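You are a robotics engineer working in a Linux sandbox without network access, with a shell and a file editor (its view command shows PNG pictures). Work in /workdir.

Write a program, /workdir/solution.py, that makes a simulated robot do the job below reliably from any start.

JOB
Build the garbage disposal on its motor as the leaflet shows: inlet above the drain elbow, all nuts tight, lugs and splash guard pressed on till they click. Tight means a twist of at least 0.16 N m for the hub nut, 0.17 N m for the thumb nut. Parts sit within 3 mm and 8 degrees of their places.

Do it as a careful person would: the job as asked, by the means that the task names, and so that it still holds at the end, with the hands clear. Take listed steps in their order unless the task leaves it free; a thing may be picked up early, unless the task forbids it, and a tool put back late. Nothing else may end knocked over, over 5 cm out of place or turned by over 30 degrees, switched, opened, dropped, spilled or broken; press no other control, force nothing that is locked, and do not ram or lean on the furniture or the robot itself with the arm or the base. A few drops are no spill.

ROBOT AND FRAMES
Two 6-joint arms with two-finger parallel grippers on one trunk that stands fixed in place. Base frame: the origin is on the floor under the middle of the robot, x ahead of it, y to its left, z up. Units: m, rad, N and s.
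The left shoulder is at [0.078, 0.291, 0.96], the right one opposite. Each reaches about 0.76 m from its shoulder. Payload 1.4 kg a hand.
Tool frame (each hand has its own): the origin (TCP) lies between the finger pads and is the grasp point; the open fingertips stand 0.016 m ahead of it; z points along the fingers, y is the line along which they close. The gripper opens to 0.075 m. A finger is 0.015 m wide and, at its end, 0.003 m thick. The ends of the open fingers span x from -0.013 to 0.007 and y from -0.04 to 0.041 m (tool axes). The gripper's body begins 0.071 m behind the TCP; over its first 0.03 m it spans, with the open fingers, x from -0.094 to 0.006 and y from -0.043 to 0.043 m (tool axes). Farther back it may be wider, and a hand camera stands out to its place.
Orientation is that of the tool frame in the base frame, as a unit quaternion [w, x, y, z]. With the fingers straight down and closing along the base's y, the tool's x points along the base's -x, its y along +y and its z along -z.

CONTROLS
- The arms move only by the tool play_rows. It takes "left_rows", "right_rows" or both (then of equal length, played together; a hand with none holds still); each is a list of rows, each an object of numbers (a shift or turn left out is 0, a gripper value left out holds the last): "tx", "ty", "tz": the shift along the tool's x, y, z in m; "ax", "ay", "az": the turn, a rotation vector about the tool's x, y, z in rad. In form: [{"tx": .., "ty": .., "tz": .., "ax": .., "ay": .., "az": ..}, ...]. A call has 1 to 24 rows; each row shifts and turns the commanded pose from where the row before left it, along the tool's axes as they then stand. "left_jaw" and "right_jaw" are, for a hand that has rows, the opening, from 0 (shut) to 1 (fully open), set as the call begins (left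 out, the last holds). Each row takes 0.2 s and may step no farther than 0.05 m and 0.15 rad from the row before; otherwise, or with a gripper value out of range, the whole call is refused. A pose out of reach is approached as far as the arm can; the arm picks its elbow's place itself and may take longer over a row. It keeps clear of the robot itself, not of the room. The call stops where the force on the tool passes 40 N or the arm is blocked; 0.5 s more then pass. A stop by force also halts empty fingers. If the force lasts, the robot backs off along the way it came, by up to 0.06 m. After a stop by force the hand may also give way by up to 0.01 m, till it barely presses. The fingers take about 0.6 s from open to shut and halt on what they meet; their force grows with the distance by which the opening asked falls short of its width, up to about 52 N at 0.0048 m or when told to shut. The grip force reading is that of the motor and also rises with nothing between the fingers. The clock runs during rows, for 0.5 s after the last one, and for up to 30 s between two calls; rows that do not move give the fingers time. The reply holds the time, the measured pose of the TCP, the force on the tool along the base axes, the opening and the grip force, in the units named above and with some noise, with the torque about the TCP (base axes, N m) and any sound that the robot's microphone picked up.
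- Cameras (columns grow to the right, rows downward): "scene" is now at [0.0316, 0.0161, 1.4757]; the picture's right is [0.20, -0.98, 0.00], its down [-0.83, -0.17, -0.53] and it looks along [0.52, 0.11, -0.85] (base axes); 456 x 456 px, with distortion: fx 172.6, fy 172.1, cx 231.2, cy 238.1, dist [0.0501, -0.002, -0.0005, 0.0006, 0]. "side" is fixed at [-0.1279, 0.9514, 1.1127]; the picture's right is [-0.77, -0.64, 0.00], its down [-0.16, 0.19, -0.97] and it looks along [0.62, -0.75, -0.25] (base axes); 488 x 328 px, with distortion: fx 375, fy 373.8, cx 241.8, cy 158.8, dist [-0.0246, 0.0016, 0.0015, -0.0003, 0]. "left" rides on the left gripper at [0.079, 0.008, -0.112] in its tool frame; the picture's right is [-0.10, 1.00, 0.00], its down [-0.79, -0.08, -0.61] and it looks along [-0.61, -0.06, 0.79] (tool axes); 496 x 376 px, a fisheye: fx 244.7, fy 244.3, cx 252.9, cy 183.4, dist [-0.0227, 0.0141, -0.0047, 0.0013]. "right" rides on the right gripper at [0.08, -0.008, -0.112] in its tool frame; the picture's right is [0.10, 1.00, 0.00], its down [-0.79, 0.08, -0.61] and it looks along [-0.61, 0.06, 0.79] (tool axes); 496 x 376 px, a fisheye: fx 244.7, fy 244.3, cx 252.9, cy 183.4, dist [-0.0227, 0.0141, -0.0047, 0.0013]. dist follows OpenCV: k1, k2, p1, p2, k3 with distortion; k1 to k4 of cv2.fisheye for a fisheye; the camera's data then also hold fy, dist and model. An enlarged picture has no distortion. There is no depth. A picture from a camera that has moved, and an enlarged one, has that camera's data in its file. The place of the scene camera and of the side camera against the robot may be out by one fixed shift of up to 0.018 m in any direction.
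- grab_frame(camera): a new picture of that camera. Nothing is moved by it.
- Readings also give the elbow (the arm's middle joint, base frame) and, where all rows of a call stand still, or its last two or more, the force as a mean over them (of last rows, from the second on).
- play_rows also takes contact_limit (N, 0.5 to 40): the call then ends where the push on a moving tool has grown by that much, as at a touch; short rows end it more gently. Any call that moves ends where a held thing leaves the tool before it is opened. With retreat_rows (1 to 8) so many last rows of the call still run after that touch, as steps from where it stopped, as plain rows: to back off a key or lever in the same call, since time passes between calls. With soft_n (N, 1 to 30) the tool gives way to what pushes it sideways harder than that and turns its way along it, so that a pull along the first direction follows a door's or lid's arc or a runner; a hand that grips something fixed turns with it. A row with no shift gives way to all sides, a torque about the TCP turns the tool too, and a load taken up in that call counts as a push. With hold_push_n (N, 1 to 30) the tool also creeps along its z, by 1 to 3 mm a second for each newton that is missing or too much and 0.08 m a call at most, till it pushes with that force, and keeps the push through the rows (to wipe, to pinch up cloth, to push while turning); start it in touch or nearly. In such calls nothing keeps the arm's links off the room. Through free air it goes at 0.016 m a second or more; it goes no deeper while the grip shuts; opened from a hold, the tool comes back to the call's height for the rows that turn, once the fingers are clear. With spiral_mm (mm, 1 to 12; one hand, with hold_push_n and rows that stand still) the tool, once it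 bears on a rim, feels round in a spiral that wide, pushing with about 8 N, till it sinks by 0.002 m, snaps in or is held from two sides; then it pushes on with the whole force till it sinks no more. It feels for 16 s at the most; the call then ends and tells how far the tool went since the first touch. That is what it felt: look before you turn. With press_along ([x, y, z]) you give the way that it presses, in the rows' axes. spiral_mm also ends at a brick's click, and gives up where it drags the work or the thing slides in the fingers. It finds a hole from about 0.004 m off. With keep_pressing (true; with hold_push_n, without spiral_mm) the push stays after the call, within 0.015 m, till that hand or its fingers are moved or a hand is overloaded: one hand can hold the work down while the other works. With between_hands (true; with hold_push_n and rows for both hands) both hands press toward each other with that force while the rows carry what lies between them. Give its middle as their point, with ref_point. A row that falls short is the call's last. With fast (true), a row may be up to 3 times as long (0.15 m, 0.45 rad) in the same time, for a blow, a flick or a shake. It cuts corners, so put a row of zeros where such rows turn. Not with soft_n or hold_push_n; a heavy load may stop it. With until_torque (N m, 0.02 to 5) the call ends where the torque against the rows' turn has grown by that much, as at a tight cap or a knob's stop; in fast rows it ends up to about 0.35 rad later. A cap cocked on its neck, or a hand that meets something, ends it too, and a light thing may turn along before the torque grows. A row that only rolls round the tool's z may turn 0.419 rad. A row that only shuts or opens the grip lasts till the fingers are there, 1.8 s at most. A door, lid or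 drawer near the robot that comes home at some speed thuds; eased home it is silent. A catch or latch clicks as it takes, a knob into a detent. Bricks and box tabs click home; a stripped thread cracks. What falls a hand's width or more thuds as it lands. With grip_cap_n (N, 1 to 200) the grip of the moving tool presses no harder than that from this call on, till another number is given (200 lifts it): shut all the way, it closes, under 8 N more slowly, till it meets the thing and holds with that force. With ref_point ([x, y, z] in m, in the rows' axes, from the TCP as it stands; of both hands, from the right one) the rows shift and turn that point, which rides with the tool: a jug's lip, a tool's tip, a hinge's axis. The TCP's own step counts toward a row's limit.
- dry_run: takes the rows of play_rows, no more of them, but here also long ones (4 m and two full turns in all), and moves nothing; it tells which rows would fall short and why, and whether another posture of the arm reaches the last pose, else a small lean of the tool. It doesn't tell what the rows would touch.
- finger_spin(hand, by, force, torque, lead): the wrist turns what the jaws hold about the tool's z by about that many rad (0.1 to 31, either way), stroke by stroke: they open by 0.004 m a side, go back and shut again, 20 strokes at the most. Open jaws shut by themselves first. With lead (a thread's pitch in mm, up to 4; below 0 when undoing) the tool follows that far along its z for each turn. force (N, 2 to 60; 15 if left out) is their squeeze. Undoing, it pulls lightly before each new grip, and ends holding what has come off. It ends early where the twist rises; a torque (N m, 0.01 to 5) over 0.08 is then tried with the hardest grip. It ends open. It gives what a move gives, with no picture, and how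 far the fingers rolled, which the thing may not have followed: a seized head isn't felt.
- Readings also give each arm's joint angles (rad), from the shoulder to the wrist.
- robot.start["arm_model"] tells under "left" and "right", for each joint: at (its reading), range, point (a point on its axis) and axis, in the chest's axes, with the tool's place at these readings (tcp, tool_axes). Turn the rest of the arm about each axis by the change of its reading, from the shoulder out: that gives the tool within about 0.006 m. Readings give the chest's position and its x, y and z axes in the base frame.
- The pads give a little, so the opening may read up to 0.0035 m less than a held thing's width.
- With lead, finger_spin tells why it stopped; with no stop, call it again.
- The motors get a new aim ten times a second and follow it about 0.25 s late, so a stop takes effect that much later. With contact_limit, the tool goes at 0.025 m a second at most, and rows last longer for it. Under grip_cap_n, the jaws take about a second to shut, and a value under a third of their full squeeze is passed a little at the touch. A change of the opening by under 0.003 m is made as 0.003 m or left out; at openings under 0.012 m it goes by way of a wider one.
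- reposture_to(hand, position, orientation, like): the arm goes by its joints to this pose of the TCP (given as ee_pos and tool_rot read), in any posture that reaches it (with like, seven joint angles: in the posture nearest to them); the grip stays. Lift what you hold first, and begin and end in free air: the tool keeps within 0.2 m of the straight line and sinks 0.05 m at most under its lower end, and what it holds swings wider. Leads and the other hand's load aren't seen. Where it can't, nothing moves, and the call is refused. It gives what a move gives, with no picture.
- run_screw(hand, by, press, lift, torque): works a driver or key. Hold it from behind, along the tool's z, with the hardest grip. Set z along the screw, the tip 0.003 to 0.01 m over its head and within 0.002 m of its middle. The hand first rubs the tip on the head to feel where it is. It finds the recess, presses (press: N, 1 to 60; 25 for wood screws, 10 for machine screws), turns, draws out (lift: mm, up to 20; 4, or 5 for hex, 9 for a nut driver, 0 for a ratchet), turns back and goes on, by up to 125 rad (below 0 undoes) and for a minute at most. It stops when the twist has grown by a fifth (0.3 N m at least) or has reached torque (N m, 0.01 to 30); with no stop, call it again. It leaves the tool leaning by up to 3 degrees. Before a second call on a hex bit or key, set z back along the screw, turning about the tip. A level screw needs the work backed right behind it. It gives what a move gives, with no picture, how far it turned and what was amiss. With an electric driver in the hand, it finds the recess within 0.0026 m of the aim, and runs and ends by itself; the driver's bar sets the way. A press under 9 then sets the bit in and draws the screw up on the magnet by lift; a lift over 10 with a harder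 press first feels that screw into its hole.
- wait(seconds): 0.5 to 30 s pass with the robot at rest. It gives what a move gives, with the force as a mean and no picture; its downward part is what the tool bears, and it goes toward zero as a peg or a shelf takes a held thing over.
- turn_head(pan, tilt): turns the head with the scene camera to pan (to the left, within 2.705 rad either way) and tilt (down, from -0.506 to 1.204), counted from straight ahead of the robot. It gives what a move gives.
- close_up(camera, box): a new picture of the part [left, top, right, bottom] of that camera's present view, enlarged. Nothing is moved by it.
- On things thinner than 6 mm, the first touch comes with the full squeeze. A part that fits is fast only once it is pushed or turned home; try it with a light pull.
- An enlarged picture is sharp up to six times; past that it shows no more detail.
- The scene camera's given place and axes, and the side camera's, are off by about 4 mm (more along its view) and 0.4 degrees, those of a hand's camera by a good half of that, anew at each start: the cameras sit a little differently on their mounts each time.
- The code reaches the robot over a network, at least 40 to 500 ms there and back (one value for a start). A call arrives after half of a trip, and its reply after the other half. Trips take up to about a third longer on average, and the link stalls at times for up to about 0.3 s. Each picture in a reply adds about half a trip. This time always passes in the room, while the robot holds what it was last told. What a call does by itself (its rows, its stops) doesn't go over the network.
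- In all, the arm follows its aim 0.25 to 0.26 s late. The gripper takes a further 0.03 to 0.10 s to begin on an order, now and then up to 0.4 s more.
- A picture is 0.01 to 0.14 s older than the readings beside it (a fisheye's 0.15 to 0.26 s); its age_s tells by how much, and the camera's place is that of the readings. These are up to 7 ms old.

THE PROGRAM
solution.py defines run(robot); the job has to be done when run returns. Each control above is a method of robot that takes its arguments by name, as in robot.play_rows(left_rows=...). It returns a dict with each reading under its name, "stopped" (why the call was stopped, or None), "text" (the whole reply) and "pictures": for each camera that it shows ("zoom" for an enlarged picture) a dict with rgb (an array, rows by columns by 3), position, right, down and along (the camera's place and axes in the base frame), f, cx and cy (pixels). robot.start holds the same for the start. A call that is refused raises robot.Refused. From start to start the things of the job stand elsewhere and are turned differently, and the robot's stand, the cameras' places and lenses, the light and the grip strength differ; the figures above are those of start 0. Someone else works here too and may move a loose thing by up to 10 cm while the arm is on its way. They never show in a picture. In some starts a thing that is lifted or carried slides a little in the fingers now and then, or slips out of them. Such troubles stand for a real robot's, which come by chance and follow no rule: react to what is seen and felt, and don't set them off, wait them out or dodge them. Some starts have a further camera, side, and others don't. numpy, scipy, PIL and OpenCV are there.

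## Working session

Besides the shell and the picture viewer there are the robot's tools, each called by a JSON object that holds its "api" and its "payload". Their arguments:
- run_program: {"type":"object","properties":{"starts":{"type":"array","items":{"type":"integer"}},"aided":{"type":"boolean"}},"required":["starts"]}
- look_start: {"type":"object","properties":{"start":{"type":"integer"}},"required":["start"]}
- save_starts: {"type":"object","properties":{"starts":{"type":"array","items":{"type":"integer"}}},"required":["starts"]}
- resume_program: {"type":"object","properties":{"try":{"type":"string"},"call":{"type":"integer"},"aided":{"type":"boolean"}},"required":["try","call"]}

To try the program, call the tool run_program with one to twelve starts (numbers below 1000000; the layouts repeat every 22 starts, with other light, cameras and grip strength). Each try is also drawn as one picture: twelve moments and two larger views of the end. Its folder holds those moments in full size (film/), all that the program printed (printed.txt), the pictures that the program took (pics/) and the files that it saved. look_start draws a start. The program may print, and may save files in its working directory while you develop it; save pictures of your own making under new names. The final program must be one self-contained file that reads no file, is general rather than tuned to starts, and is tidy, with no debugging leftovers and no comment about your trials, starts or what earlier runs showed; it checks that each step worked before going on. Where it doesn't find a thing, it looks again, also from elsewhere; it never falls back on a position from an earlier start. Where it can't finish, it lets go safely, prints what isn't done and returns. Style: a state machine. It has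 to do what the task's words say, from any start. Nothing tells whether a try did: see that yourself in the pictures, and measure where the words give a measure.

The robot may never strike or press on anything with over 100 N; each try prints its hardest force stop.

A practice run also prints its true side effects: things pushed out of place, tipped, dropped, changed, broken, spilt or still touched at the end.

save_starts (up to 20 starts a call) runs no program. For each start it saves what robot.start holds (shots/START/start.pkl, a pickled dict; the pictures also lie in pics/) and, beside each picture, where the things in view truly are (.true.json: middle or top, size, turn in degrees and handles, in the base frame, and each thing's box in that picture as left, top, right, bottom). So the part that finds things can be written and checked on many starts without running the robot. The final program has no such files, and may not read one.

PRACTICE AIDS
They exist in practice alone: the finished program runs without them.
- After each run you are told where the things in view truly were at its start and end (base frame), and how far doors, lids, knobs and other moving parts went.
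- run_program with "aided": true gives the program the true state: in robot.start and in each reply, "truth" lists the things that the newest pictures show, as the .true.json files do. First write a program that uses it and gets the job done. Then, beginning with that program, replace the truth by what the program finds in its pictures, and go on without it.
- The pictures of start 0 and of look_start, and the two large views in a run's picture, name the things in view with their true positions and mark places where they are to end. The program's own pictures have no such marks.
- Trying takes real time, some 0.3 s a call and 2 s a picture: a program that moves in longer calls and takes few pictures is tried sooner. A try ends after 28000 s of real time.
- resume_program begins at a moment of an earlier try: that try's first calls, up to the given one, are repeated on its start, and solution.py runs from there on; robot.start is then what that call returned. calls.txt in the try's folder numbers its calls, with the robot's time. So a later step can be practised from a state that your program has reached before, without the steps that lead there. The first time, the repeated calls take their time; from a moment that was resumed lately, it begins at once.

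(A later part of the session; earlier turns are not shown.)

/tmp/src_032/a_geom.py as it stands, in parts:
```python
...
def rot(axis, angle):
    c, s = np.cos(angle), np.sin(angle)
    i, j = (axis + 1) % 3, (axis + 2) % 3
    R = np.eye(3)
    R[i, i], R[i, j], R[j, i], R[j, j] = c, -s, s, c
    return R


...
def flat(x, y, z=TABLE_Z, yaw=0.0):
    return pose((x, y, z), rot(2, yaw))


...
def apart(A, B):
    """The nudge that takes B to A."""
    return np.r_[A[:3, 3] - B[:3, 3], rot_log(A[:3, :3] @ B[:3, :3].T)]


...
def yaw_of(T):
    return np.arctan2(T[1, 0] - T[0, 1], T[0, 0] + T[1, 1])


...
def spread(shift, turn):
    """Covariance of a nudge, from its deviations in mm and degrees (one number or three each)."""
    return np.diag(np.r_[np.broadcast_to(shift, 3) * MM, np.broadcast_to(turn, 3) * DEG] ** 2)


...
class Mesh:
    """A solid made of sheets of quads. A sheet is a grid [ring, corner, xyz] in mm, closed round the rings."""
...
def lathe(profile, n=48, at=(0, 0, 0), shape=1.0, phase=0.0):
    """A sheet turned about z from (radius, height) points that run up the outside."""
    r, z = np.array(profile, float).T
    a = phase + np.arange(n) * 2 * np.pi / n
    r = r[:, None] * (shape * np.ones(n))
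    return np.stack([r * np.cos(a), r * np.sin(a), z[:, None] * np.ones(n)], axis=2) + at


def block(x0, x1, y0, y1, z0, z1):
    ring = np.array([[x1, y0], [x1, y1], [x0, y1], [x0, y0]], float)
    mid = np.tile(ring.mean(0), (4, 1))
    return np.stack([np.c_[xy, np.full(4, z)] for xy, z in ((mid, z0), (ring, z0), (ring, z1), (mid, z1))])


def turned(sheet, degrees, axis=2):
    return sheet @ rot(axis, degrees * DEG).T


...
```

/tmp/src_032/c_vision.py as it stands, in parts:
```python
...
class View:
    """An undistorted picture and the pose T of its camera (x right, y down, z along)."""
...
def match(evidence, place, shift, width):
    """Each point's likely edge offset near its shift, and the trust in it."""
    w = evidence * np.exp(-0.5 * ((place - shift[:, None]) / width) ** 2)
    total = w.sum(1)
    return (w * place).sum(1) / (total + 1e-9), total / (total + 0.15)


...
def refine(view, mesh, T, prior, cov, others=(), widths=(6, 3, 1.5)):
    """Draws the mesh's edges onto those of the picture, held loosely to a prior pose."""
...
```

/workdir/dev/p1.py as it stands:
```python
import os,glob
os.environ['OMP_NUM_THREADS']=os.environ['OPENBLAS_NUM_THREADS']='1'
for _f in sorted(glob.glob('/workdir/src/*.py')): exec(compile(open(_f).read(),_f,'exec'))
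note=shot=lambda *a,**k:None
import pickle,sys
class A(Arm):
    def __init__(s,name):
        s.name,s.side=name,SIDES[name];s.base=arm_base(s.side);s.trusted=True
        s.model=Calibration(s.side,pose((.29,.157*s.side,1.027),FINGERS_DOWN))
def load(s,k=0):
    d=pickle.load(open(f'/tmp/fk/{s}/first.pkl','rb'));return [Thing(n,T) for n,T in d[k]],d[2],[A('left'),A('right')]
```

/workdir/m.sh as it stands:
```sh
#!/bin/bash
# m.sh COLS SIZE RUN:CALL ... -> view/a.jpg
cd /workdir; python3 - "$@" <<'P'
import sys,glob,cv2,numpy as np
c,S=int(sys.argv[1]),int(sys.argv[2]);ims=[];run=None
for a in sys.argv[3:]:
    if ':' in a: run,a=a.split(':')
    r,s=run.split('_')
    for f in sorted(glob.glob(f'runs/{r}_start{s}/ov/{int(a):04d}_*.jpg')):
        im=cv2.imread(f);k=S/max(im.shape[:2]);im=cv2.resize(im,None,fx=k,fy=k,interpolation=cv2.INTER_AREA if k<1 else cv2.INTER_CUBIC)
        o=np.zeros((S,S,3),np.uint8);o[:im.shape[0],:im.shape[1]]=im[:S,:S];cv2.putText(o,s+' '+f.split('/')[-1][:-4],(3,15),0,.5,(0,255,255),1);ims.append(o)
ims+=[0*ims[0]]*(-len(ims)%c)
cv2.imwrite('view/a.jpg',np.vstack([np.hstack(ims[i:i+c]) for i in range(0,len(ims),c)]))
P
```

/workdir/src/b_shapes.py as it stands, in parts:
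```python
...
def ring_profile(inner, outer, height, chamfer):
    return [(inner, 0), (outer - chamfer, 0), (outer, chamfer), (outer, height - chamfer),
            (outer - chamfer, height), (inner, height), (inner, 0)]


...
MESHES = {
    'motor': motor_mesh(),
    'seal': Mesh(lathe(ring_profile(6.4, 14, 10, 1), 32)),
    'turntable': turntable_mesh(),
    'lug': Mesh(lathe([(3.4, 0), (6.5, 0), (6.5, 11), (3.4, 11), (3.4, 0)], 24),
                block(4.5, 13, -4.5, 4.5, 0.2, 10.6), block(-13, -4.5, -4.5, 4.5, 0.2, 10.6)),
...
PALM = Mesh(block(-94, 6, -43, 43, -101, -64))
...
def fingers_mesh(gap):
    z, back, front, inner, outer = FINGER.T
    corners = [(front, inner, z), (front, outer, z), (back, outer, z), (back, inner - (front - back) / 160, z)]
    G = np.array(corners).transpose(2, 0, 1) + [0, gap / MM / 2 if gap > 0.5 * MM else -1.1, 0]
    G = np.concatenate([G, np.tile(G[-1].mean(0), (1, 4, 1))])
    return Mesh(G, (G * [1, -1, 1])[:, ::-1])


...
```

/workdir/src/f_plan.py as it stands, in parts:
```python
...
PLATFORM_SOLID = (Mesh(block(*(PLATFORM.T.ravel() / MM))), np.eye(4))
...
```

```bash
cd /workdir && cat > dev/t_stop.py <<'P'
exec(open('/workdir/dev/p1.py').read())
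import re
def mk(d):
    v=View(d['rgb'],d['T'],d['f'],*d['c'])
    oth=[((MESHES[k] if k in MESHES else PALM if k=='palm' else PLATFORM_SOLID[0]) if isinstance(k,str) else fingers_mesh(k),T) for k,T in d['others']]
    return v,oth
for dd in sorted(glob.glob('/workdir/runs/0[34][592]_*')):
    L=open(dd+'/log.txt').read().splitlines()
    idx=[i for i,l in enumerate(L) if '== insert stopper' in l]
    if not idx: continue
    ns=[int(l.split()[0]) for l in L[idx[-1]:] if ' miss ' in l][-3:]
    for n in ns:
        d=pickle.load(open(dd+'/ov/%04d_assembly.pkl'%n,'rb'));v,oth=mk(d)
        tool=[T for k,T in d['others'] if k=='palm'][0]
        y=yaw_of(tool);R=rot(2,y).T
        G=d['items'][0]@flat(0,0,.219);S=d['items'][1]
        out=[]
        for sg in (1,3):
            fit=refine(v,MESHES['splash guard'],G,G,spread(sg,.2),oth+[(MESHES['stopper'],S)],(3,1.5))
            out.append('guard %.2f %s'%(fit.score,np.round(R@apart(fit.T,G)[:3]*1e3,1)))
        fit=refine(v,MESHES['stopper'],S,S,spread(3,2),oth,(3,1.5))
        out.append('stop %.2f %s'%(fit.score,np.round(R@apart(fit.T,S)[:3]*1e3,1)))
        print(dd[-11:],n,*out)
P
python3 dev/t_stop.py
```

```text
/032_start1 786 guard 0.44 [ 0.   0.2 -0.4] guard 0.44 [ 0.1  0.2 -0.4] stop 0.65 [ 1.  -0.  -0.6]
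/032_start1 788 guard 0.44 [-0.1  0.1 -0. ] guard 0.44 [-0.1  0.1 -0. ] stop 0.63 [ 1.4 -0.2 -0.8]
/032_start1 790 guard 0.48 [-0.2  0.   0.2] guard 0.48 [-0.2  0.   0.2] stop 0.63 [ 1.2 -0.1 -0.7]
032_start15 630 guard 0.66 [ 0.4 -0.   0.1] guard 0.66 [ 0.4 -0.   0.1] stop 0.69 [ 0.6  0.  -0.1]
032_start15 632 guard 0.69 [ 0.4  0.  -0.2] guard 0.69 [ 0.4  0.  -0.2] stop 0.69 [-0.1  0.   0.3]
032_start15 634 guard 0.61 [ 0.7  0.  -0.4] guard 0.61 [ 0.7  0.  -0.4] stop 0.71 [ 0.4  0.1 -0.3]
035_start28 793 guard 0.73 [-0.1  0.1  0.2] guard 0.73 [-0.1  0.2  0.2] stop 0.66 [ 0.5 -0.1 -0.3]
035_start28 795 guard 0.72 [ 0.1  0.1 -0.2] guard 0.72 [ 0.1  0.1 -0.2] stop 0.67 [ 0.3 -0.1 -0.2]
035_start28 797 guard 0.70 [ 0.2  0.1 -0.1] guard 0.70 [ 0.2  0.1 -0.1] stop 0.69 [ 0.5 -0.1 -0.4]
039_start25 745 guard 0.64 [ 0.3  0.2 -0.4] guard 0.64 [ 0.3  0.2 -0.4] stop 0.71 [ 1.2 -0.1 -0.5]
039_start25 747 guard 0.65 [-0.5 -0.4  0.6] guard 0.65 [-0.5 -0.4  0.6] stop 0.72 [ 0.9 -0.1 -0.4]
039_start25 749 guard 0.66 [-0.1 -0.2  0.2] guard 0.66 [-0.2 -0.2  0.2] stop 0.72 [ 0.9 -0.1 -0.5]
039_start29 1021 guard 0.66 [ 0.6  0.1 -0.4] guard 0.66 [ 0.6  0.1 -0.4] stop 0.71 [ 0.9 -0.  -0.6]
039_start29 1023 guard 0.64 [ 0.5 -0.1 -0.3] guard 0.64 [ 0.5 -0.1 -0.3] stop 0.72 [ 1.1  0.  -0.7]
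039_start29 1025 guard 0.65 [ 0.5  0.1 -0.4] guard 0.65 [ 0.6  0.1 -0.4] stop 0.69 [ 0.8  0.  -0.5]
039_start33 712 guard 0.66 [ 0.4  0.1 -0.5] guard 0.66 [ 0.4  0.1 -0.5] stop 0.71 [-0.4 -0.1  0.3]
039_start33 714 guard 0.66 [ 0.4  0.  -0.3] guard 0.66 [ 0.5  0.  -0.4] stop 0.65 [ 0.7 -0.1 -0.4]
039_start33 716 guard 0.67 [ 0.5  0.1 -0.3] guard 0.67 [ 0.5  0.1 -0.4] stop 0.66 [ 0.5 -0.1 -0.3]
039_start61 809 guard 0.65 [ 0.2 -0.1 -0.2] guard 0.65 [ 0.2 -0.1 -0.2] stop 0.72 [ 0.3 -0.1 -0.2]
039_start61 811 guard 0.63 [ 0.  -0.1 -0. ] guard 0.63 [ 0.  -0.1 -0. ] stop 0.73 [ 0.6 -0.  -0.3]
039_start61 813 guard 0.64 [ 0.1 -0.  -0.1] guard 0.64 [ 0.1 -0.  -0.1] stop 0.70 [ 0.7 -0.1 -0.4]
042_start42 801 guard 0.55 [-0.7  0.5 -0.2] guard 0.55 [-0.7  0.5 -0.2] stop 0.71 [ 0.7 -0.1 -0.3]
042_start42 803 guard 0.57 [-0.5  0.5 -0.5] guard 0.57 [-0.5  0.5 -0.5] stop 0.69 [ 1.  -0.  -0.4]
042_start42 805 guard 0.53 [-0.4  0.3 -0.7] guard 0.53 [-0.4  0.4 -0.7] stop 0.72 [ 0.4 -0.1 -0.2]
042_start43 787 guard 0.76 [-0.2 -0.3  0.5] guard 0.76 [-0.2 -0.3  0.5] stop 0.75 [ 0.4 -0.1 -0.3]
042_start43 789 guard 0.75 [-0.1 -0.4  0.5] guard 0.75 [-0.1 -0.4  0.5] stop 0.76 [ 0.4 -0.1 -0.2]
042_start43 791 guard 0.74 [-0.2 -0.3  0.5] guard 0.74 [-0.2 -0.3  0.5] stop 0.74 [ 0.4 -0.1 -0.2]
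042_start46 710 guard 0.60 [-0.  -0.   0.1] guard 0.60 [-0.  -0.   0.1] stop 0.66 [ 0.6  0.1 -0.3]
042_start46 712 guard 0.61 [0.2 0.  0.2] guard 0.61 [0.2 0.  0.2] stop 0.67 [ 0.4 -0.1 -0.2]
042_start46 714 guard 0.60 [ 0.  -0.   0.3] guard 0.60 [ 0.  -0.   0.3] stop 0.65 [ 0.7  0.1 -0.4]
042_start50 778 guard 0.70 [ 0.4 -0.  -0.4] guard 0.70 [ 0.5 -0.  -0.4] stop 0.70 [ 0.5  0.  -0.2]
042_start50 780 guard 0.72 [ 0.3  0.1 -0.2] guard 0.72 [ 0.3  0.1 -0.2] stop 0.69 [ 0.4 -0.  -0.2]
042_start50 782 guard 0.73 [ 0.4  0.2 -0.2] guard 0.73 [ 0.4  0.2 -0.2] stop 0.69 [ 0.3 -0.  -0.1]
```

```bash
cd /workdir && ./m.sh 3 620 042_42:746 806 042_43:792
```

```text
(no output)
```

View /workdir/view/a.jpg

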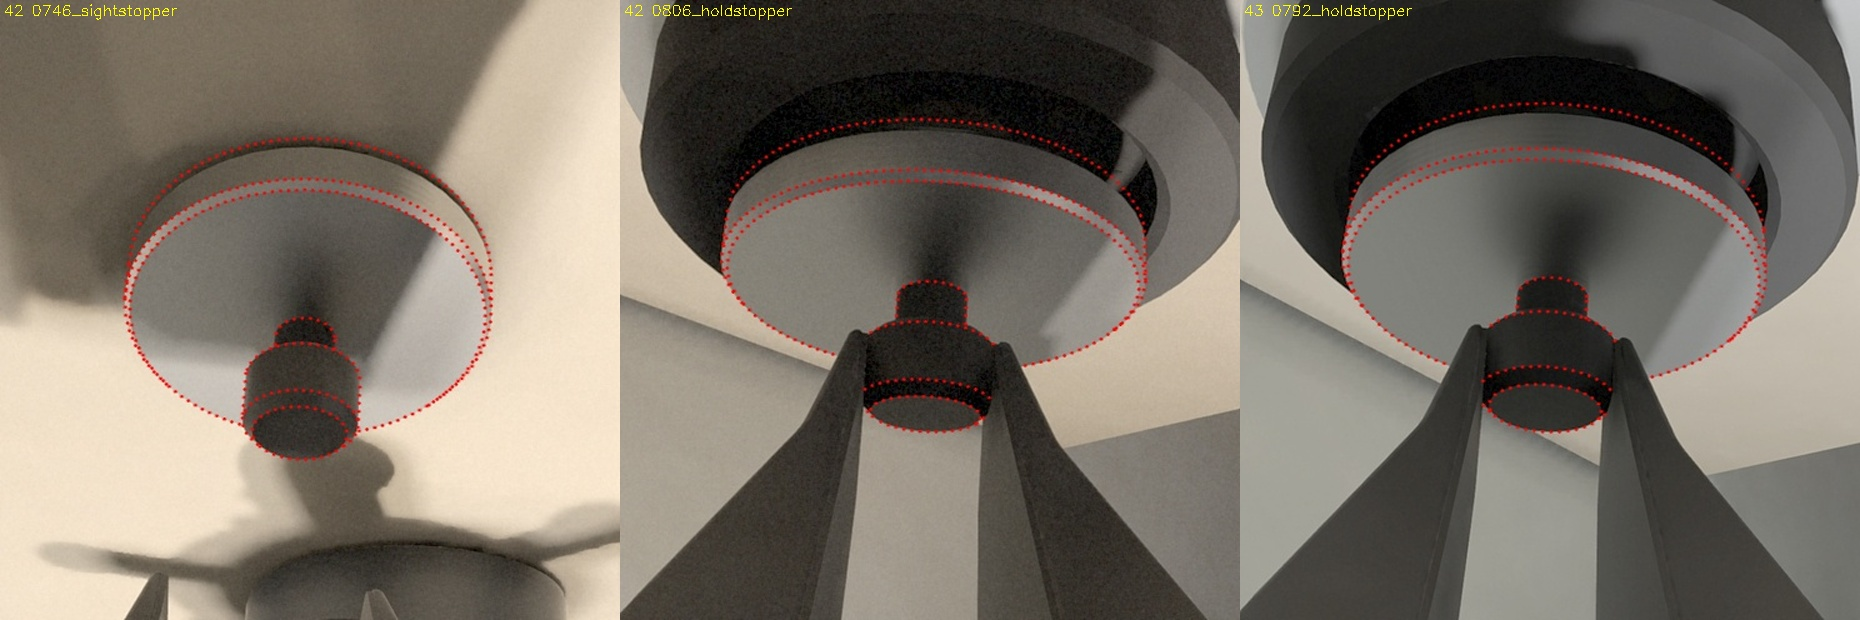

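```bash
cd /workdir && cat > dev/t_dim.py <<'P'
exec(open('/workdir/dev/p1.py').read())
def mk(d):
    v=View(d['rgb'],d['T'],d['f'],*d['c'])
    oth=[((MESHES[k] if k in MESHES else PALM if k=='palm' else PLATFORM_SOLID[0]) if isinstance(k,str) else fingers_mesh(k),T) for k,T in d['others']]
    return v,oth,d['items'][0]
def tune(tag,build,p,steps=(.5,.25),n=14,fixed=()):
    fs=sorted(glob.glob('/workdir/runs/0[34][592]_*/ov/*_hold%s.pkl'%tag)+glob.glob('/workdir/runs/0[34][592]_*/ov/*_sight%s.pkl'%tag))
    D=[mk(pickle.load(open(f,'rb'))) for f in fs[::max(1,len(fs)//n)]]
    def sc(p):
        m=build(**p);F=[refine(v,m,T,T,spread(2,2),o,(2.5,1.5)) for v,o,T in D]
        return np.mean([f.score for f in F])
    best=sc(p);print(tag,len(D),'start %.3f'%best,p,flush=True)
    for st in steps:
        for k in p:
            if k in fixed: continue
            for sg in (1,-1):
                moved=False
                while True:
                    q=dict(p);q[k]=round(p[k]+sg*st,2);s=sc(q)
                    if s>best+.002: best,p,moved=s,q,True
                    else: break
                if moved: break
        print('  %.3f'%best,p,flush=True)
if __name__=='__main__':
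    w=sys.argv[1]
    if w=='stopper': tune('stopper',lambda b,h,c,r1,z1,r2,z2,c2:Mesh(lathe([(35-b,0),(35,b),(35,h-c),(35-c,h),(0,h)]),lathe([(r1,h),(r1,z1),(r2,z1),(r2,z2-c2),(r2-c2,z2),(0,z2)],32)),dict(b=2,h=9,c=1,r1=5.8,z1=18.5,r2=11,z2=30,c2=2),fixed=('z2',))
    if w=='guard': tune('splashguard',lambda b,c,ri,ci,zf,rh,zh:Mesh(lathe([(50-b,0),(50,b),(50,20-c),(50-c,20),(ri+ci,20),(ri,20-ci),(ri,zf),(rh,zh)])),dict(b=1.3,c=2,ri=36,ci=2,zf=3,rh=10.6,zh=2))
P
python3 dev/t_dim.py stopper > /tmp/o1 & python3 dev/t_dim.py guard > /tmp/o2; wait; cat /tmp/o1 /tmp/o2; grep -n "^def lathe" -A12 src/a_geom.py; grep -n "^class Mesh" -A45 src/a_geom.py
```

```text
stopper 18 start 0.845 {'b': 2, 'h': 9, 'c': 1, 'r1': 5.8, 'z1': 18.5, 'r2': 11, 'z2': 30, 'c2': 2}
  0.845 {'b': 2, 'h': 9, 'c': 1, 'r1': 5.8, 'z1': 18.5, 'r2': 11, 'z2': 30, 'c2': 2}
  0.845 {'b': 2, 'h': 9, 'c': 1, 'r1': 5.8, 'z1': 18.5, 'r2': 11, 'z2': 30, 'c2': 2}
splashguard 17 start 0.704 {'b': 1.3, 'c': 2, 'ri': 36, 'ci': 2, 'zf': 3, 'rh': 10.6, 'zh': 2}
  0.718 {'b': 0.8, 'c': 2, 'ri': 36, 'ci': 2, 'zf': 3, 'rh': 10.1, 'zh': 1.5}
  0.718 {'b': 0.8, 'c': 2, 'ri': 36, 'ci': 2, 'zf': 3, 'rh': 10.1, 'zh': 1.5}
165:def lathe(profile, n=48, at=(0, 0, 0), shape=1.0, phase=0.0):
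166-    """A sheet turned about z from (radius, height) points that run up the outside."""
167-    r, z = np.array(profile, float).T
168-    a = phase + np.arange(n) * 2 * np.pi / n
169-    r = r[:, None] * (shape * np.ones(n))
170-    return np.stack([r * np.cos(a), r * np.sin(a), z[:, None] * np.ones(n)], axis=2) + at
171-
172-
173-def block(x0, x1, y0, y1, z0, z1):
174-    ring = np.array([[x1, y0], [x1, y1], [x0, y1], [x0, y0]], float)
175-    mid = np.tile(ring.mean(0), (4, 1))
176-    return np.stack([np.c_[xy, np.full(4, z)] for xy, z in ((mid, z0), (ring, z0), (ring, z1), (mid, z1))])
177-
126:class Mesh:
127-    """A solid made of sheets of quads. A sheet is a grid [ring, corner, xyz] in mm, closed round the rings."""
128-
129-    def __init__(self, *sheets):
130-        quads, ends, normals = [], [], []
131-        for G in sheets:
132-            G = G * MM
133-            H = np.roll(G, -1, axis=1)
134-            Q = np.stack([G[:-1], H[:-1], H[1:], G[1:]], axis=2)
135-            N = np.cross(Q[:, :, 2] - Q[:, :, 0], Q[:, :, 3] - Q[:, :, 1])
136-            N /= norm(N)[..., None] + 1e-18
137-            quads.append(np.concatenate([Q, N[:, :, None]], axis=2).reshape(-1, 5, 3))
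138-            closed = np.allclose(G[0], G[-1])
139-            below = np.concatenate([N[-1:] if closed else -N[:1], N])
140-            above = np.concatenate([N, -N[-1:]])
141-            rings = slice(0, len(G) - closed)
142-            ends += [np.stack([G, H], axis=2)[rings], np.stack([G[:-1], G[1:]], axis=2)]
143-            normals += [np.stack([below, above], axis=2)[rings], np.stack([np.roll(N, 1, axis=1), N], axis=2)]
144-        quads = np.concatenate(quads)
145-        self.quads, self.quad_normals = quads[:, :4], quads[:, 4]
146-        self.ends = np.concatenate([e.reshape(-1, 2, 3) for e in ends])
147-        self.normals = np.concatenate([n.reshape(-1, 2, 3) for n in normals])
148-        self.crease = (self.normals[:, 0] * self.normals[:, 1]).sum(1) < np.cos(28 * DEG)
149-        corners = self.quads.reshape(-1, 3)
150-        self.middle = np.array([0, 0, (corners[:, 2].min() + corners[:, 2].max()) / 2])
151-        self.radius = norm(corners - self.middle).max()
152-
153-
154-def joined(solids):
155-    """One mesh from (mesh, pose) pairs."""
156-    whole = copy.copy(solids[0][0])
157-    for name in ('quads', 'ends'):
158-        setattr(whole, name, np.concatenate([apply(T, getattr(m, name)) for m, T in solids]))
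159-    for name in ('quad_normals', 'normals'):
160-        setattr(whole, name, np.concatenate([getattr(m, name) @ T[:3, :3].T for m, T in solids]))
161-    whole.crease = np.concatenate([m.crease for m, T in solids])
162-    return whole
163-
164-
165-def lathe(profile, n=48, at=(0, 0, 0), shape=1.0, phase=0.0):
166-    """A sheet turned about z from (radius, height) points that run up the outside."""
167-    r, z = np.array(profile, float).T
168-    a = phase + np.arange(n) * 2 * np.pi / n
169-    r = r[:, None] * (shape * np.ones(n))
170-    return np.stack([r * np.cos(a), r * np.sin(a), z[:, None] * np.ones(n)], axis=2) + at
171-
```

```bash
cd /workdir && ls runs/042_start46/ov | grep -i "hold.*jpg\|sight.*jpg" | awk -F_ '{print $2, $1}' | sort | awk '{a[$1]=a[$1]" "$2} END{for(k in a) print k,a[k]}' | sort
```

```text
holdgasket.jpg  0324 0327 0335
holdgrindring.jpg  0296 0299 0309
holdhopper.jpg  0364 0367 0385 0390 0400
holdhubnut.jpg  0227 0230 0240
holdlug.jpg  0150 0153 0161 0165 0184 0187 0201 0205 0211
holdmountingring.jpg  0631 0635 0649
holdseal.jpg  0098 0101 0109
holdsplashguard.jpg  0665 0669 0679
holdstopper.jpg  0704 0707 0715
holdthumbnut.jpg  0414 0417 0427 0492 0495 0505 0560 0563 0577
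holdturntable.jpg  0123 0126 0136
sightgasket.jpg  0317
sightgrindring.jpg  0291
sighthopper.jpg  0342 0358 0374 0377
sighthubnut.jpg  0222
sightlug.jpg  0144 0178 0193 0196
sightmotor.jpg  0060 0073 0078 0088
sightmountingring.jpg  0625
sightseal.jpg  0093
sightsplashguard.jpg  0657
sightstopper.jpg  0699
sightthumbnut.jpg  0408 0487 0555
sightturntable.jpg  0118
```

```bash
cd /workdir && ./m.sh 3 600 042_46:417 230 153 101 126 327
```

```text
(no output)
```

View /workdir/view/a.jpg

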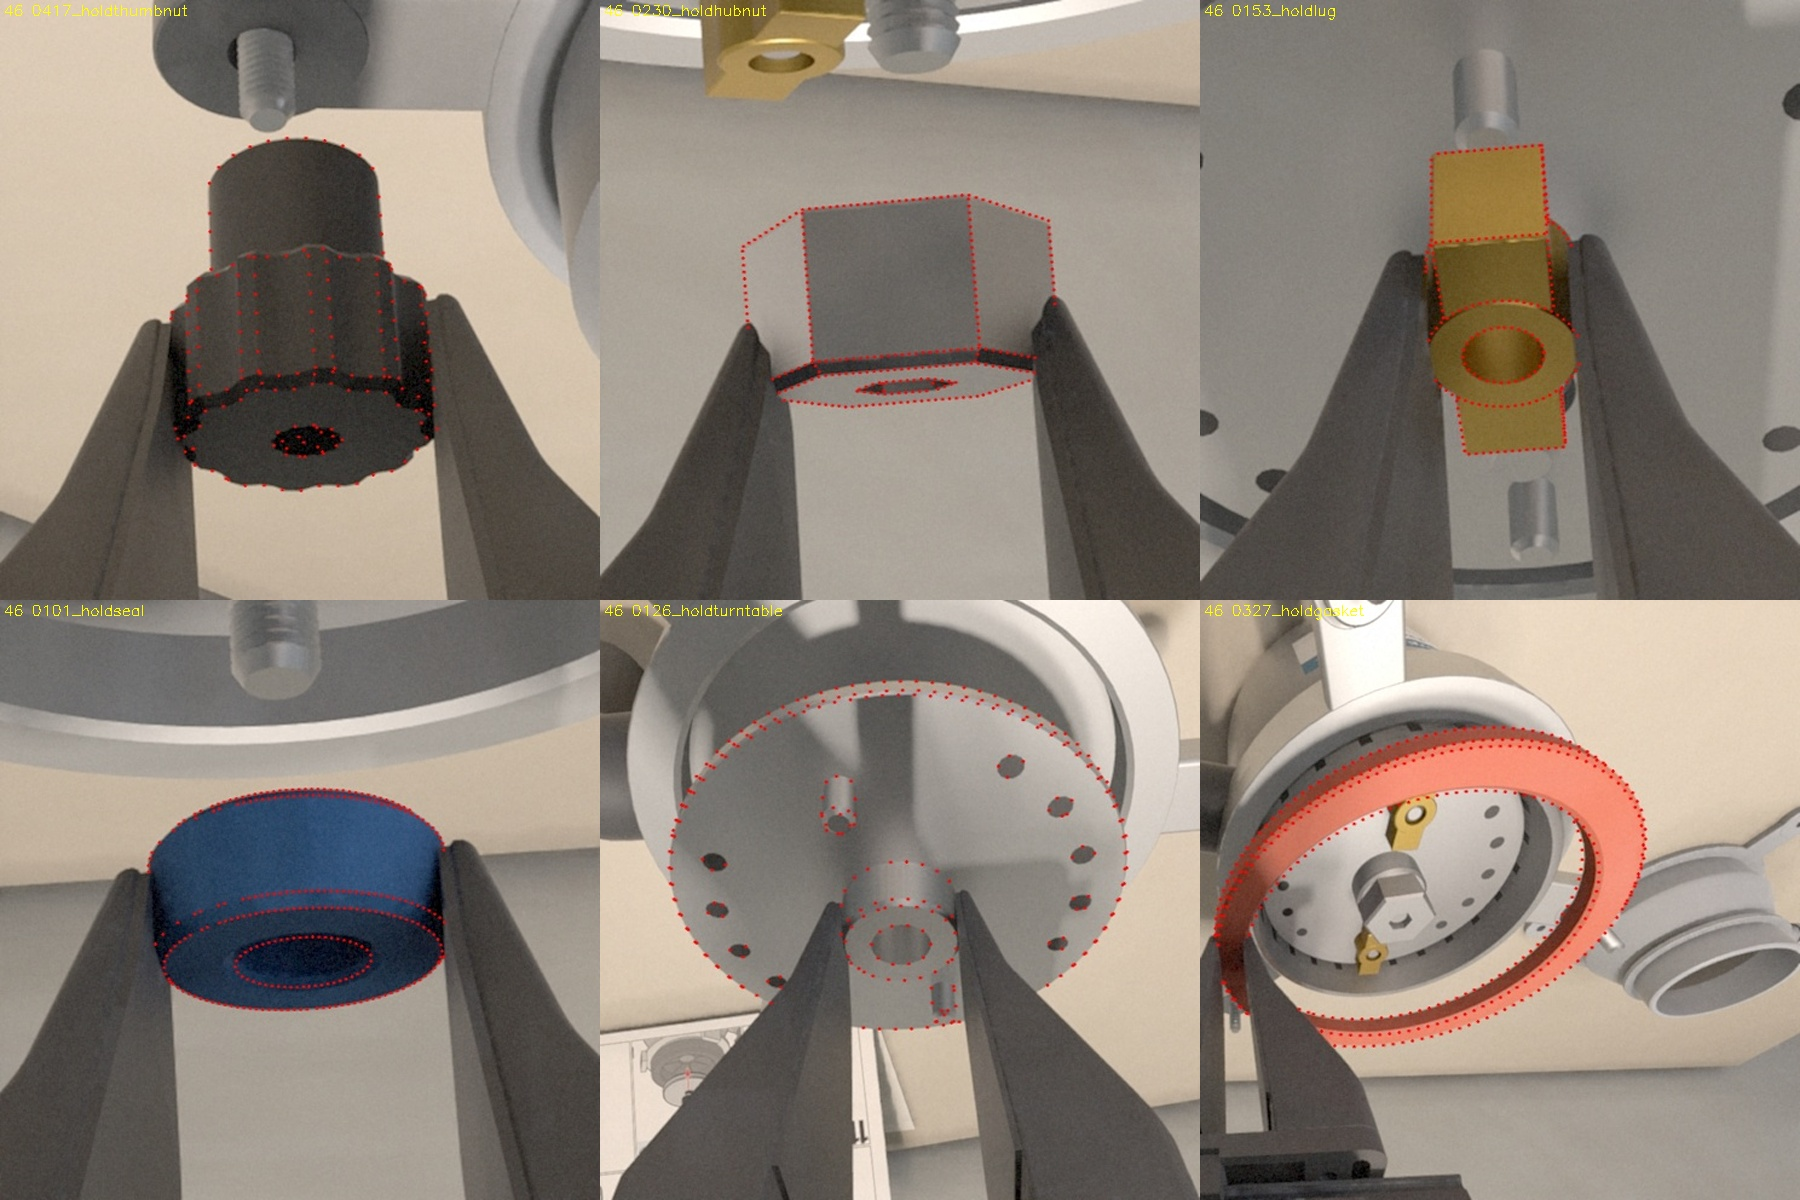

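```bash
cd /workdir && cat >> dev/t_dim.py <<'P'
    if w=='thumb': tune('thumbnut',lambda r0,z1,r1,b,c,rh,k:Mesh(lathe([(r0,z1),(r1-b,z1),(r1,z1+b),(r1,28-c),(r1-c,28),(rh,28),(rh,15)],48,shape=np.tile([1,1,1-k/12.5,1-k/12.5],12)),lathe([(0,0),(r0,0),(r0,z1)],24)),dict(r0=8.5,z1=15,r1=12.5,b=0.01,c=1,rh=3.4,k=1))
    if w=='gasket': tune('gasket',lambda ri,ro,h,b,c,ci:Mesh(lathe([(ri+ci,0),(ro-b,0),(ro,b),(ro,h-c),(ro-c,h),(ri+ci,h),(ri,h-ci),(ri,ci),(ri+ci,0)],64)),dict(ri=56,ro=67,h=9,b=1,c=1,ci=0.01))
    if w=='seal':
        _g=glob.glob;glob.glob=lambda p:_g(p) if 'sight' in p else []
        tune('seal',lambda ri,ro,h,b,c,ci:Mesh(lathe([(ri+ci,0),(ro-b,0),(ro,b),(ro,h-c),(ro-c,h),(ri+ci,h),(ri,h-ci),(ri,ci),(ri+ci,0)],32)),dict(ri=6.4,ro=14,h=10,b=1,c=1,ci=0.5),fixed=('ro',))
P
(python3 dev/t_dim.py thumb; python3 dev/t_dim.py seal) > /tmp/o1 & python3 dev/t_dim.py gasket > /tmp/o2; wait; cat /tmp/o1 /tmp/o2
```

```text
thumbnut 15 start 0.597 {'r0': 8.5, 'z1': 15, 'r1': 12.5, 'b': 0.01, 'c': 1, 'rh': 3.4, 'k': 1}
  0.597 {'r0': 8.5, 'z1': 15, 'r1': 12.5, 'b': 0.01, 'c': 1, 'rh': 3.4, 'k': 1}
  0.600 {'r0': 8.25, 'z1': 15, 'r1': 12.5, 'b': 0.01, 'c': 1, 'rh': 3.4, 'k': 1}
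seal 23 start 0.642 {'ri': 6.4, 'ro': 14, 'h': 10, 'b': 1, 'c': 1, 'ci': 0.5}
  0.684 {'ri': 6.9, 'ro': 14, 'h': 10, 'b': 1, 'c': 1, 'ci': 0.5}
  0.684 {'ri': 6.9, 'ro': 14, 'h': 10, 'b': 1, 'c': 1, 'ci': 0.5}
gasket 16 start 0.650 {'ri': 56, 'ro': 67, 'h': 9, 'b': 1, 'c': 1, 'ci': 0.01}
  0.758 {'ri': 57.0, 'ro': 67, 'h': 9, 'b': 1, 'c': 1, 'ci': 0.01}
  0.758 {'ri': 57.0, 'ro': 67, 'h': 9, 'b': 1, 'c': 1, 'ci': 0.01}
```

```bash
cd /workdir && cat >> dev/t_dim.py <<'P'
    if w=='seal2':
        _g=glob.glob;glob.glob=lambda p:_g(p) if 'sight' in p else []
        for ri,ci in ((6.4,1),(7.4,.01),(7,.01),(7,.5),(6.4,.01),(7.2,.01),(7.5,.5)):
            tune('seal',lambda ri,ro,h,b,c,ci:Mesh(lathe([(ri+ci,0),(ro-b,0),(ro,b),(ro,h-c),(ro-c,h),(ri+ci,h),(ri,h-ci),(ri,ci),(ri+ci,0)],32)),dict(ri=ri,ro=14,h=10,b=1,c=1,ci=ci),steps=())
    if w=='grind': tune('grindring',lambda ri,ro,h,b,c:Mesh(lathe([(ri,0),(ro-b,0),(ro,b),(ro,h-c),(ro-c,h),(ri,h),(ri,0)],64)),dict(ri=51.4,ro=55.3,h=32,b=0.01,c=1.2))
    if w=='mount': tune('mountingring',lambda ri,ro,h,c,x0,x1,y,z0,z1:Mesh(lathe(ring_profile(ri,ro,h,c),64),*[turned(block(x0,x1,-y,y,z0,z1),a) for a in (0,120,240)]),dict(ri=44.3,ro=58,h=4.2,c=.5,x0=55.8,x1=62.4,y=12,z0=.5,z1=16))
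P
(python3 dev/t_dim.py seal2; python3 dev/t_dim.py grind) > /tmp/o1 & python3 dev/t_dim.py mount > /tmp/o2; wait; cat /tmp/o1 /tmp/o2
python3 - <<'P'
import glob,re,collections,numpy as np
S=collections.defaultdict(list)
for f in glob.glob('/workdir/runs/042*/log.txt')+glob.glob('/workdir/runs/039*/log.txt'):
    for l in open(f):
        m=re.match(r'\d+ \d+ (sight|part) ([a-z ]+) ([\d.]+)',l)
        if m: S[m.group(2),m.group(1)].append(float(m.group(3)))
for k in sorted(S): print(k,len(S[k]),np.round(np.percentile(S[k],[10,50,90]),2))
P
```

```text
seal 23 start 0.773 {'ri': 6.4, 'ro': 14, 'h': 10, 'b': 1, 'c': 1, 'ci': 1}
seal 23 start 0.719 {'ri': 7.4, 'ro': 14, 'h': 10, 'b': 1, 'c': 1, 'ci': 0.01}
seal 23 start 0.640 {'ri': 7, 'ro': 14, 'h': 10, 'b': 1, 'c': 1, 'ci': 0.01}
seal 23 start 0.672 {'ri': 7, 'ro': 14, 'h': 10, 'b': 1, 'c': 1, 'ci': 0.5}
seal 23 start 0.608 {'ri': 6.4, 'ro': 14, 'h': 10, 'b': 1, 'c': 1, 'ci': 0.01}
seal 23 start 0.664 {'ri': 7.2, 'ro': 14, 'h': 10, 'b': 1, 'c': 1, 'ci': 0.01}
seal 23 start 0.580 {'ri': 7.5, 'ro': 14, 'h': 10, 'b': 1, 'c': 1, 'ci': 0.5}
grindring 16 start 0.825 {'ri': 51.4, 'ro': 55.3, 'h': 32, 'b': 0.01, 'c': 1.2}
  0.843 {'ri': 51.4, 'ro': 55.3, 'h': 31.5, 'b': 0.51, 'c': 1.2}
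  0.851 {'ri': 51.4, 'ro': 55.3, 'h': 31.75, 'b': 0.76, 'c': 1.2}
mountingring 16 start 0.726 {'ri': 44.3, 'ro': 58, 'h': 4.2, 'c': 0.5, 'x0': 55.8, 'x1': 62.4, 'y': 12, 'z0': 0.5, 'z1': 16}
  0.758 {'ri': 44.3, 'ro': 58, 'h': 3.7, 'c': 0.0, 'x0': 55.8, 'x1': 62.9, 'y': 11.5, 'z0': 0.5, 'z1': 15.0}
  0.760 {'ri': 44.55, 'ro': 58, 'h': 3.7, 'c': 0.0, 'x0': 55.8, 'x1': 62.9, 'y': 11.5, 'z0': 0.5, 'z1': 15.0}
('gasket', 'part') 8 [0.73 0.79 0.82]
('gasket', 'sight') 12 [0.69 0.74 0.79]
('grind ring', 'part') 8 [0.75 0.78 0.82]
('grind ring', 'sight') 10 [0.85 0.88 0.9 ]
('hopper', 'part') 8 [0.67 0.7  0.74]
('hopper', 'sight') 28 [0.68 0.73 0.81]
('hub nut', 'part') 16 [0.68 0.77 0.83]
('hub nut', 'sight') 11 [0.8  0.84 0.86]
('lug', 'part') 17 [0.74 0.82 0.86]
('lug', 'sight') 31 [0.63 0.76 0.81]
('motor', 'sight') 15 [0.73 0.75 0.79]
('mounting ring', 'part') 8 [0.77 0.79 0.81]
('mounting ring', 'sight') 12 [0.73 0.76 0.8 ]
('seal', 'part') 9 [0.76 0.81 0.84]
('seal', 'sight') 10 [0.61 0.69 0.77]
('splash guard', 'part') 16 [0.55 0.74 0.82]
('splash guard', 'sight') 10 [0.56 0.75 0.79]
('stopper', 'part') 8 [0.76 0.8  0.85]
('stopper', 'sight') 11 [0.79 0.83 0.88]
('thumb nut', 'part') 49 [0.59 0.65 0.69]
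('thumb nut', 'sight') 30 [0.58 0.66 0.74]
('turntable', 'part') 8 [0.78 0.81 0.84]
('turntable', 'sight') 8 [0.81 0.84 0.86]
```

```bash
cd /workdir && cat >> dev/t_dim.py <<'P'
    full=lambda ri,ro,h,b,c,ci:Mesh(lathe([(ri+ci,0),(ro-b,0),(ro,b),(ro,h-c),(ro-c,h),(ri+ci,h),(ri,h-ci),(ri,ci),(ri+ci,0)],64))
    if w=='gasket2':
        for ri,ci in ((56,1),(57,.01),(56.2,1),(55.8,1)): tune('gasket',full,dict(ri=ri,ro=67,h=9,b=1,c=1,ci=ci),steps=())
        for ri,ro,b,ci in ((51.4,55.3,1,.01),(51,55.3,1,.5),(51.3,55.3,1.2,.01),(51,55.5,1.2,.01),(51.5,55.5,1.2,.01)): tune('grindring',full,dict(ri=ri,ro=ro,h=32,b=b,c=b,ci=ci),steps=())
    if w=='mount2':
        for p in (dict(ri=44.3,ro=58,h=4,c=.01,x0=55.8,x1=62.9,y=11.5,z0=.5,z1=15),dict(ri=44.5,ro=58,h=4,c=.01,x0=56,x1=63,y=12,z0=.5,z1=15.5),dict(ri=44.5,ro=58,h=4,c=.3,x0=56,x1=62.7,y=11.7,z0=.5,z1=15.4)):
          tune('mountingring',lambda ri,ro,h,c,x0,x1,y,z0,z1:Mesh(lathe(ring_profile(ri,ro,h,c),64),*[turned(block(x0,x1,-y,y,z0,z1),a) for a in (0,120,240)]),p,steps=())
P
python3 dev/t_dim.py gasket2 > /tmp/o1 & python3 dev/t_dim.py mount2 > /tmp/o2; wait; cat /tmp/o1 /tmp/o2; ./m.sh 2 760 042_46:635 669
```

```text
gasket 16 start 0.806 {'ri': 56, 'ro': 67, 'h': 9, 'b': 1, 'c': 1, 'ci': 1}
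gasket 16 start 0.758 {'ri': 57, 'ro': 67, 'h': 9, 'b': 1, 'c': 1, 'ci': 0.01}
gasket 16 start 0.799 {'ri': 56.2, 'ro': 67, 'h': 9, 'b': 1, 'c': 1, 'ci': 1}
gasket 16 start 0.790 {'ri': 55.8, 'ro': 67, 'h': 9, 'b': 1, 'c': 1, 'ci': 1}
grindring 16 start 0.826 {'ri': 51.4, 'ro': 55.3, 'h': 32, 'b': 1, 'c': 1, 'ci': 0.01}
grindring 16 start 0.747 {'ri': 51, 'ro': 55.3, 'h': 32, 'b': 1, 'c': 1, 'ci': 0.5}
grindring 16 start 0.846 {'ri': 51.3, 'ro': 55.3, 'h': 32, 'b': 1.2, 'c': 1.2, 'ci': 0.01}
grindring 16 start 0.693 {'ri': 51, 'ro': 55.5, 'h': 32, 'b': 1.2, 'c': 1.2, 'ci': 0.01}
grindring 16 start 0.847 {'ri': 51.5, 'ro': 55.5, 'h': 32, 'b': 1.2, 'c': 1.2, 'ci': 0.01}
mountingring 16 start 0.751 {'ri': 44.3, 'ro': 58, 'h': 4, 'c': 0.01, 'x0': 55.8, 'x1': 62.9, 'y': 11.5, 'z0': 0.5, 'z1': 15}
mountingring 16 start 0.752 {'ri': 44.5, 'ro': 58, 'h': 4, 'c': 0.01, 'x0': 56, 'x1': 63, 'y': 12, 'z0': 0.5, 'z1': 15.5}
mountingring 16 start 0.742 {'ri': 44.5, 'ro': 58, 'h': 4, 'c': 0.3, 'x0': 56, 'x1': 62.7, 'y': 11.7, 'z0': 0.5, 'z1': 15.4}
```

View /workdir/view/a.jpg

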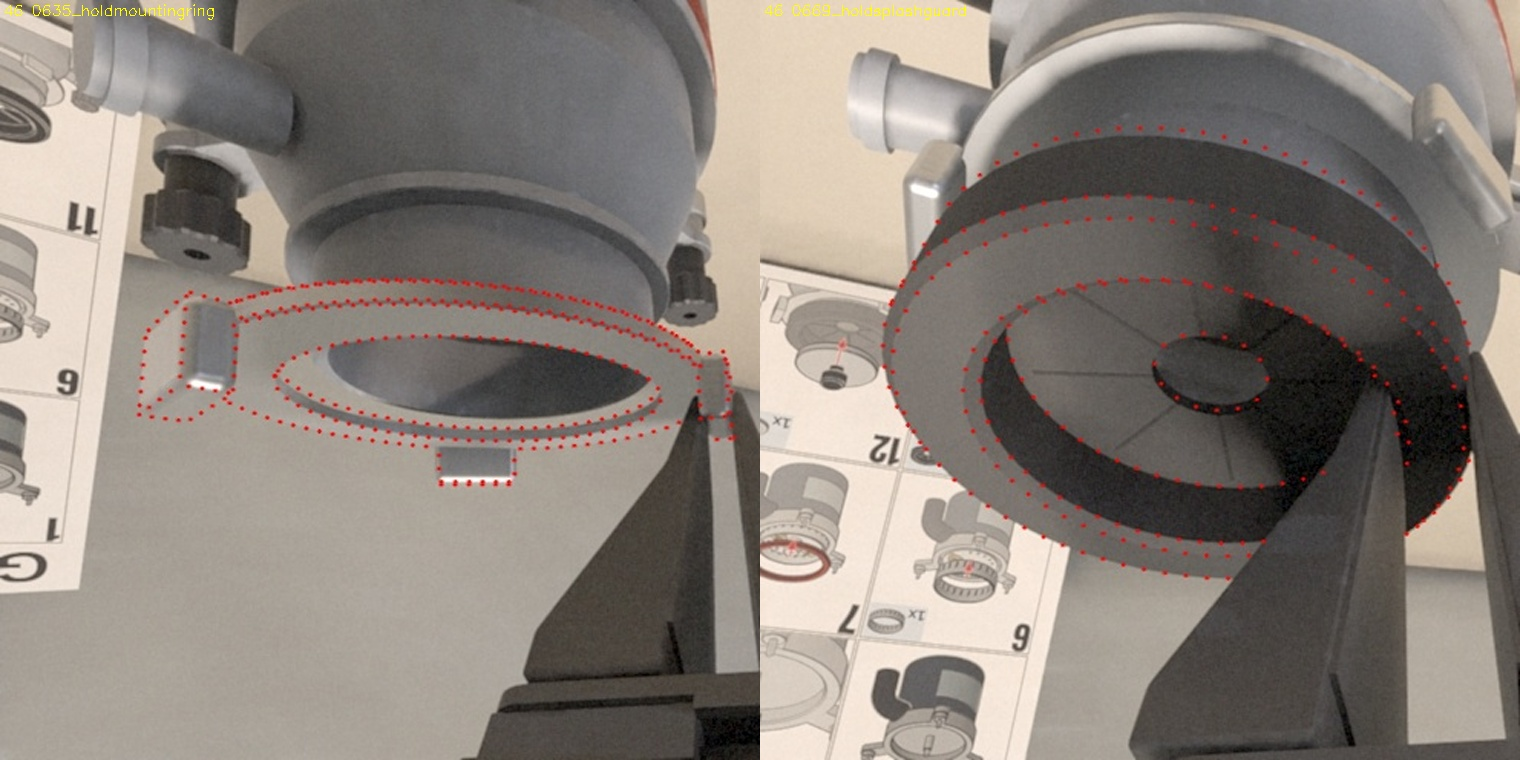

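```bash
cd /workdir && cat >> dev/t_dim.py <<'P'
    if w in('guard2','guard3'):
        _g=glob.glob;glob.glob=lambda p:_g(p) if ('hold' if w=='guard2' else 'sight') in p else []
        for b in (.01,.7,1.3,2,2.5,3,4):
          tune('splashguard',lambda b,c,ri,ci,zf,rh,zh:Mesh(lathe([(50-b,0),(50,b),(50,20-c),(50-c,20),(ri+ci,20),(ri,20-ci),(ri,zf),(rh,zh)])),dict(b=b,c=2,ri=36,ci=2,zf=3,rh=10.1,zh=1.5),steps=(),n=20)
P
python3 dev/t_dim.py guard2 > /tmp/o1 & python3 dev/t_dim.py guard3 > /tmp/o2; wait; cat /tmp/o1 /tmp/o2 | cut -c1-60
```

```text
splashguard 35 start 0.634 {'b': 0.01, 'c': 2, 'ri': 36, 'ci
splashguard 35 start 0.691 {'b': 0.7, 'c': 2, 'ri': 36, 'ci'
splashguard 35 start 0.695 {'b': 1.3, 'c': 2, 'ri': 36, 'ci'
splashguard 35 start 0.697 {'b': 2, 'c': 2, 'ri': 36, 'ci': 
splashguard 35 start 0.715 {'b': 2.5, 'c': 2, 'ri': 36, 'ci'
splashguard 35 start 0.766 {'b': 3, 'c': 2, 'ri': 36, 'ci': 
splashguard 35 start 0.745 {'b': 4, 'c': 2, 'ri': 36, 'ci': 
splashguard 15 start 0.692 {'b': 0.01, 'c': 2, 'ri': 36, 'ci
splashguard 15 start 0.740 {'b': 0.7, 'c': 2, 'ri': 36, 'ci'
splashguard 15 start 0.737 {'b': 1.3, 'c': 2, 'ri': 36, 'ci'
splashguard 15 start 0.731 {'b': 2, 'c': 2, 'ri': 36, 'ci': 
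splashguard 15 start 0.739 {'b': 2.5, 'c': 2, 'ri': 36, 'ci'
splashguard 15 start 0.751 {'b': 3, 'c': 2, 'ri': 36, 'ci': 
splashguard 15 start 0.741 {'b': 4, 'c': 2, 'ri': 36, 'ci': 
```

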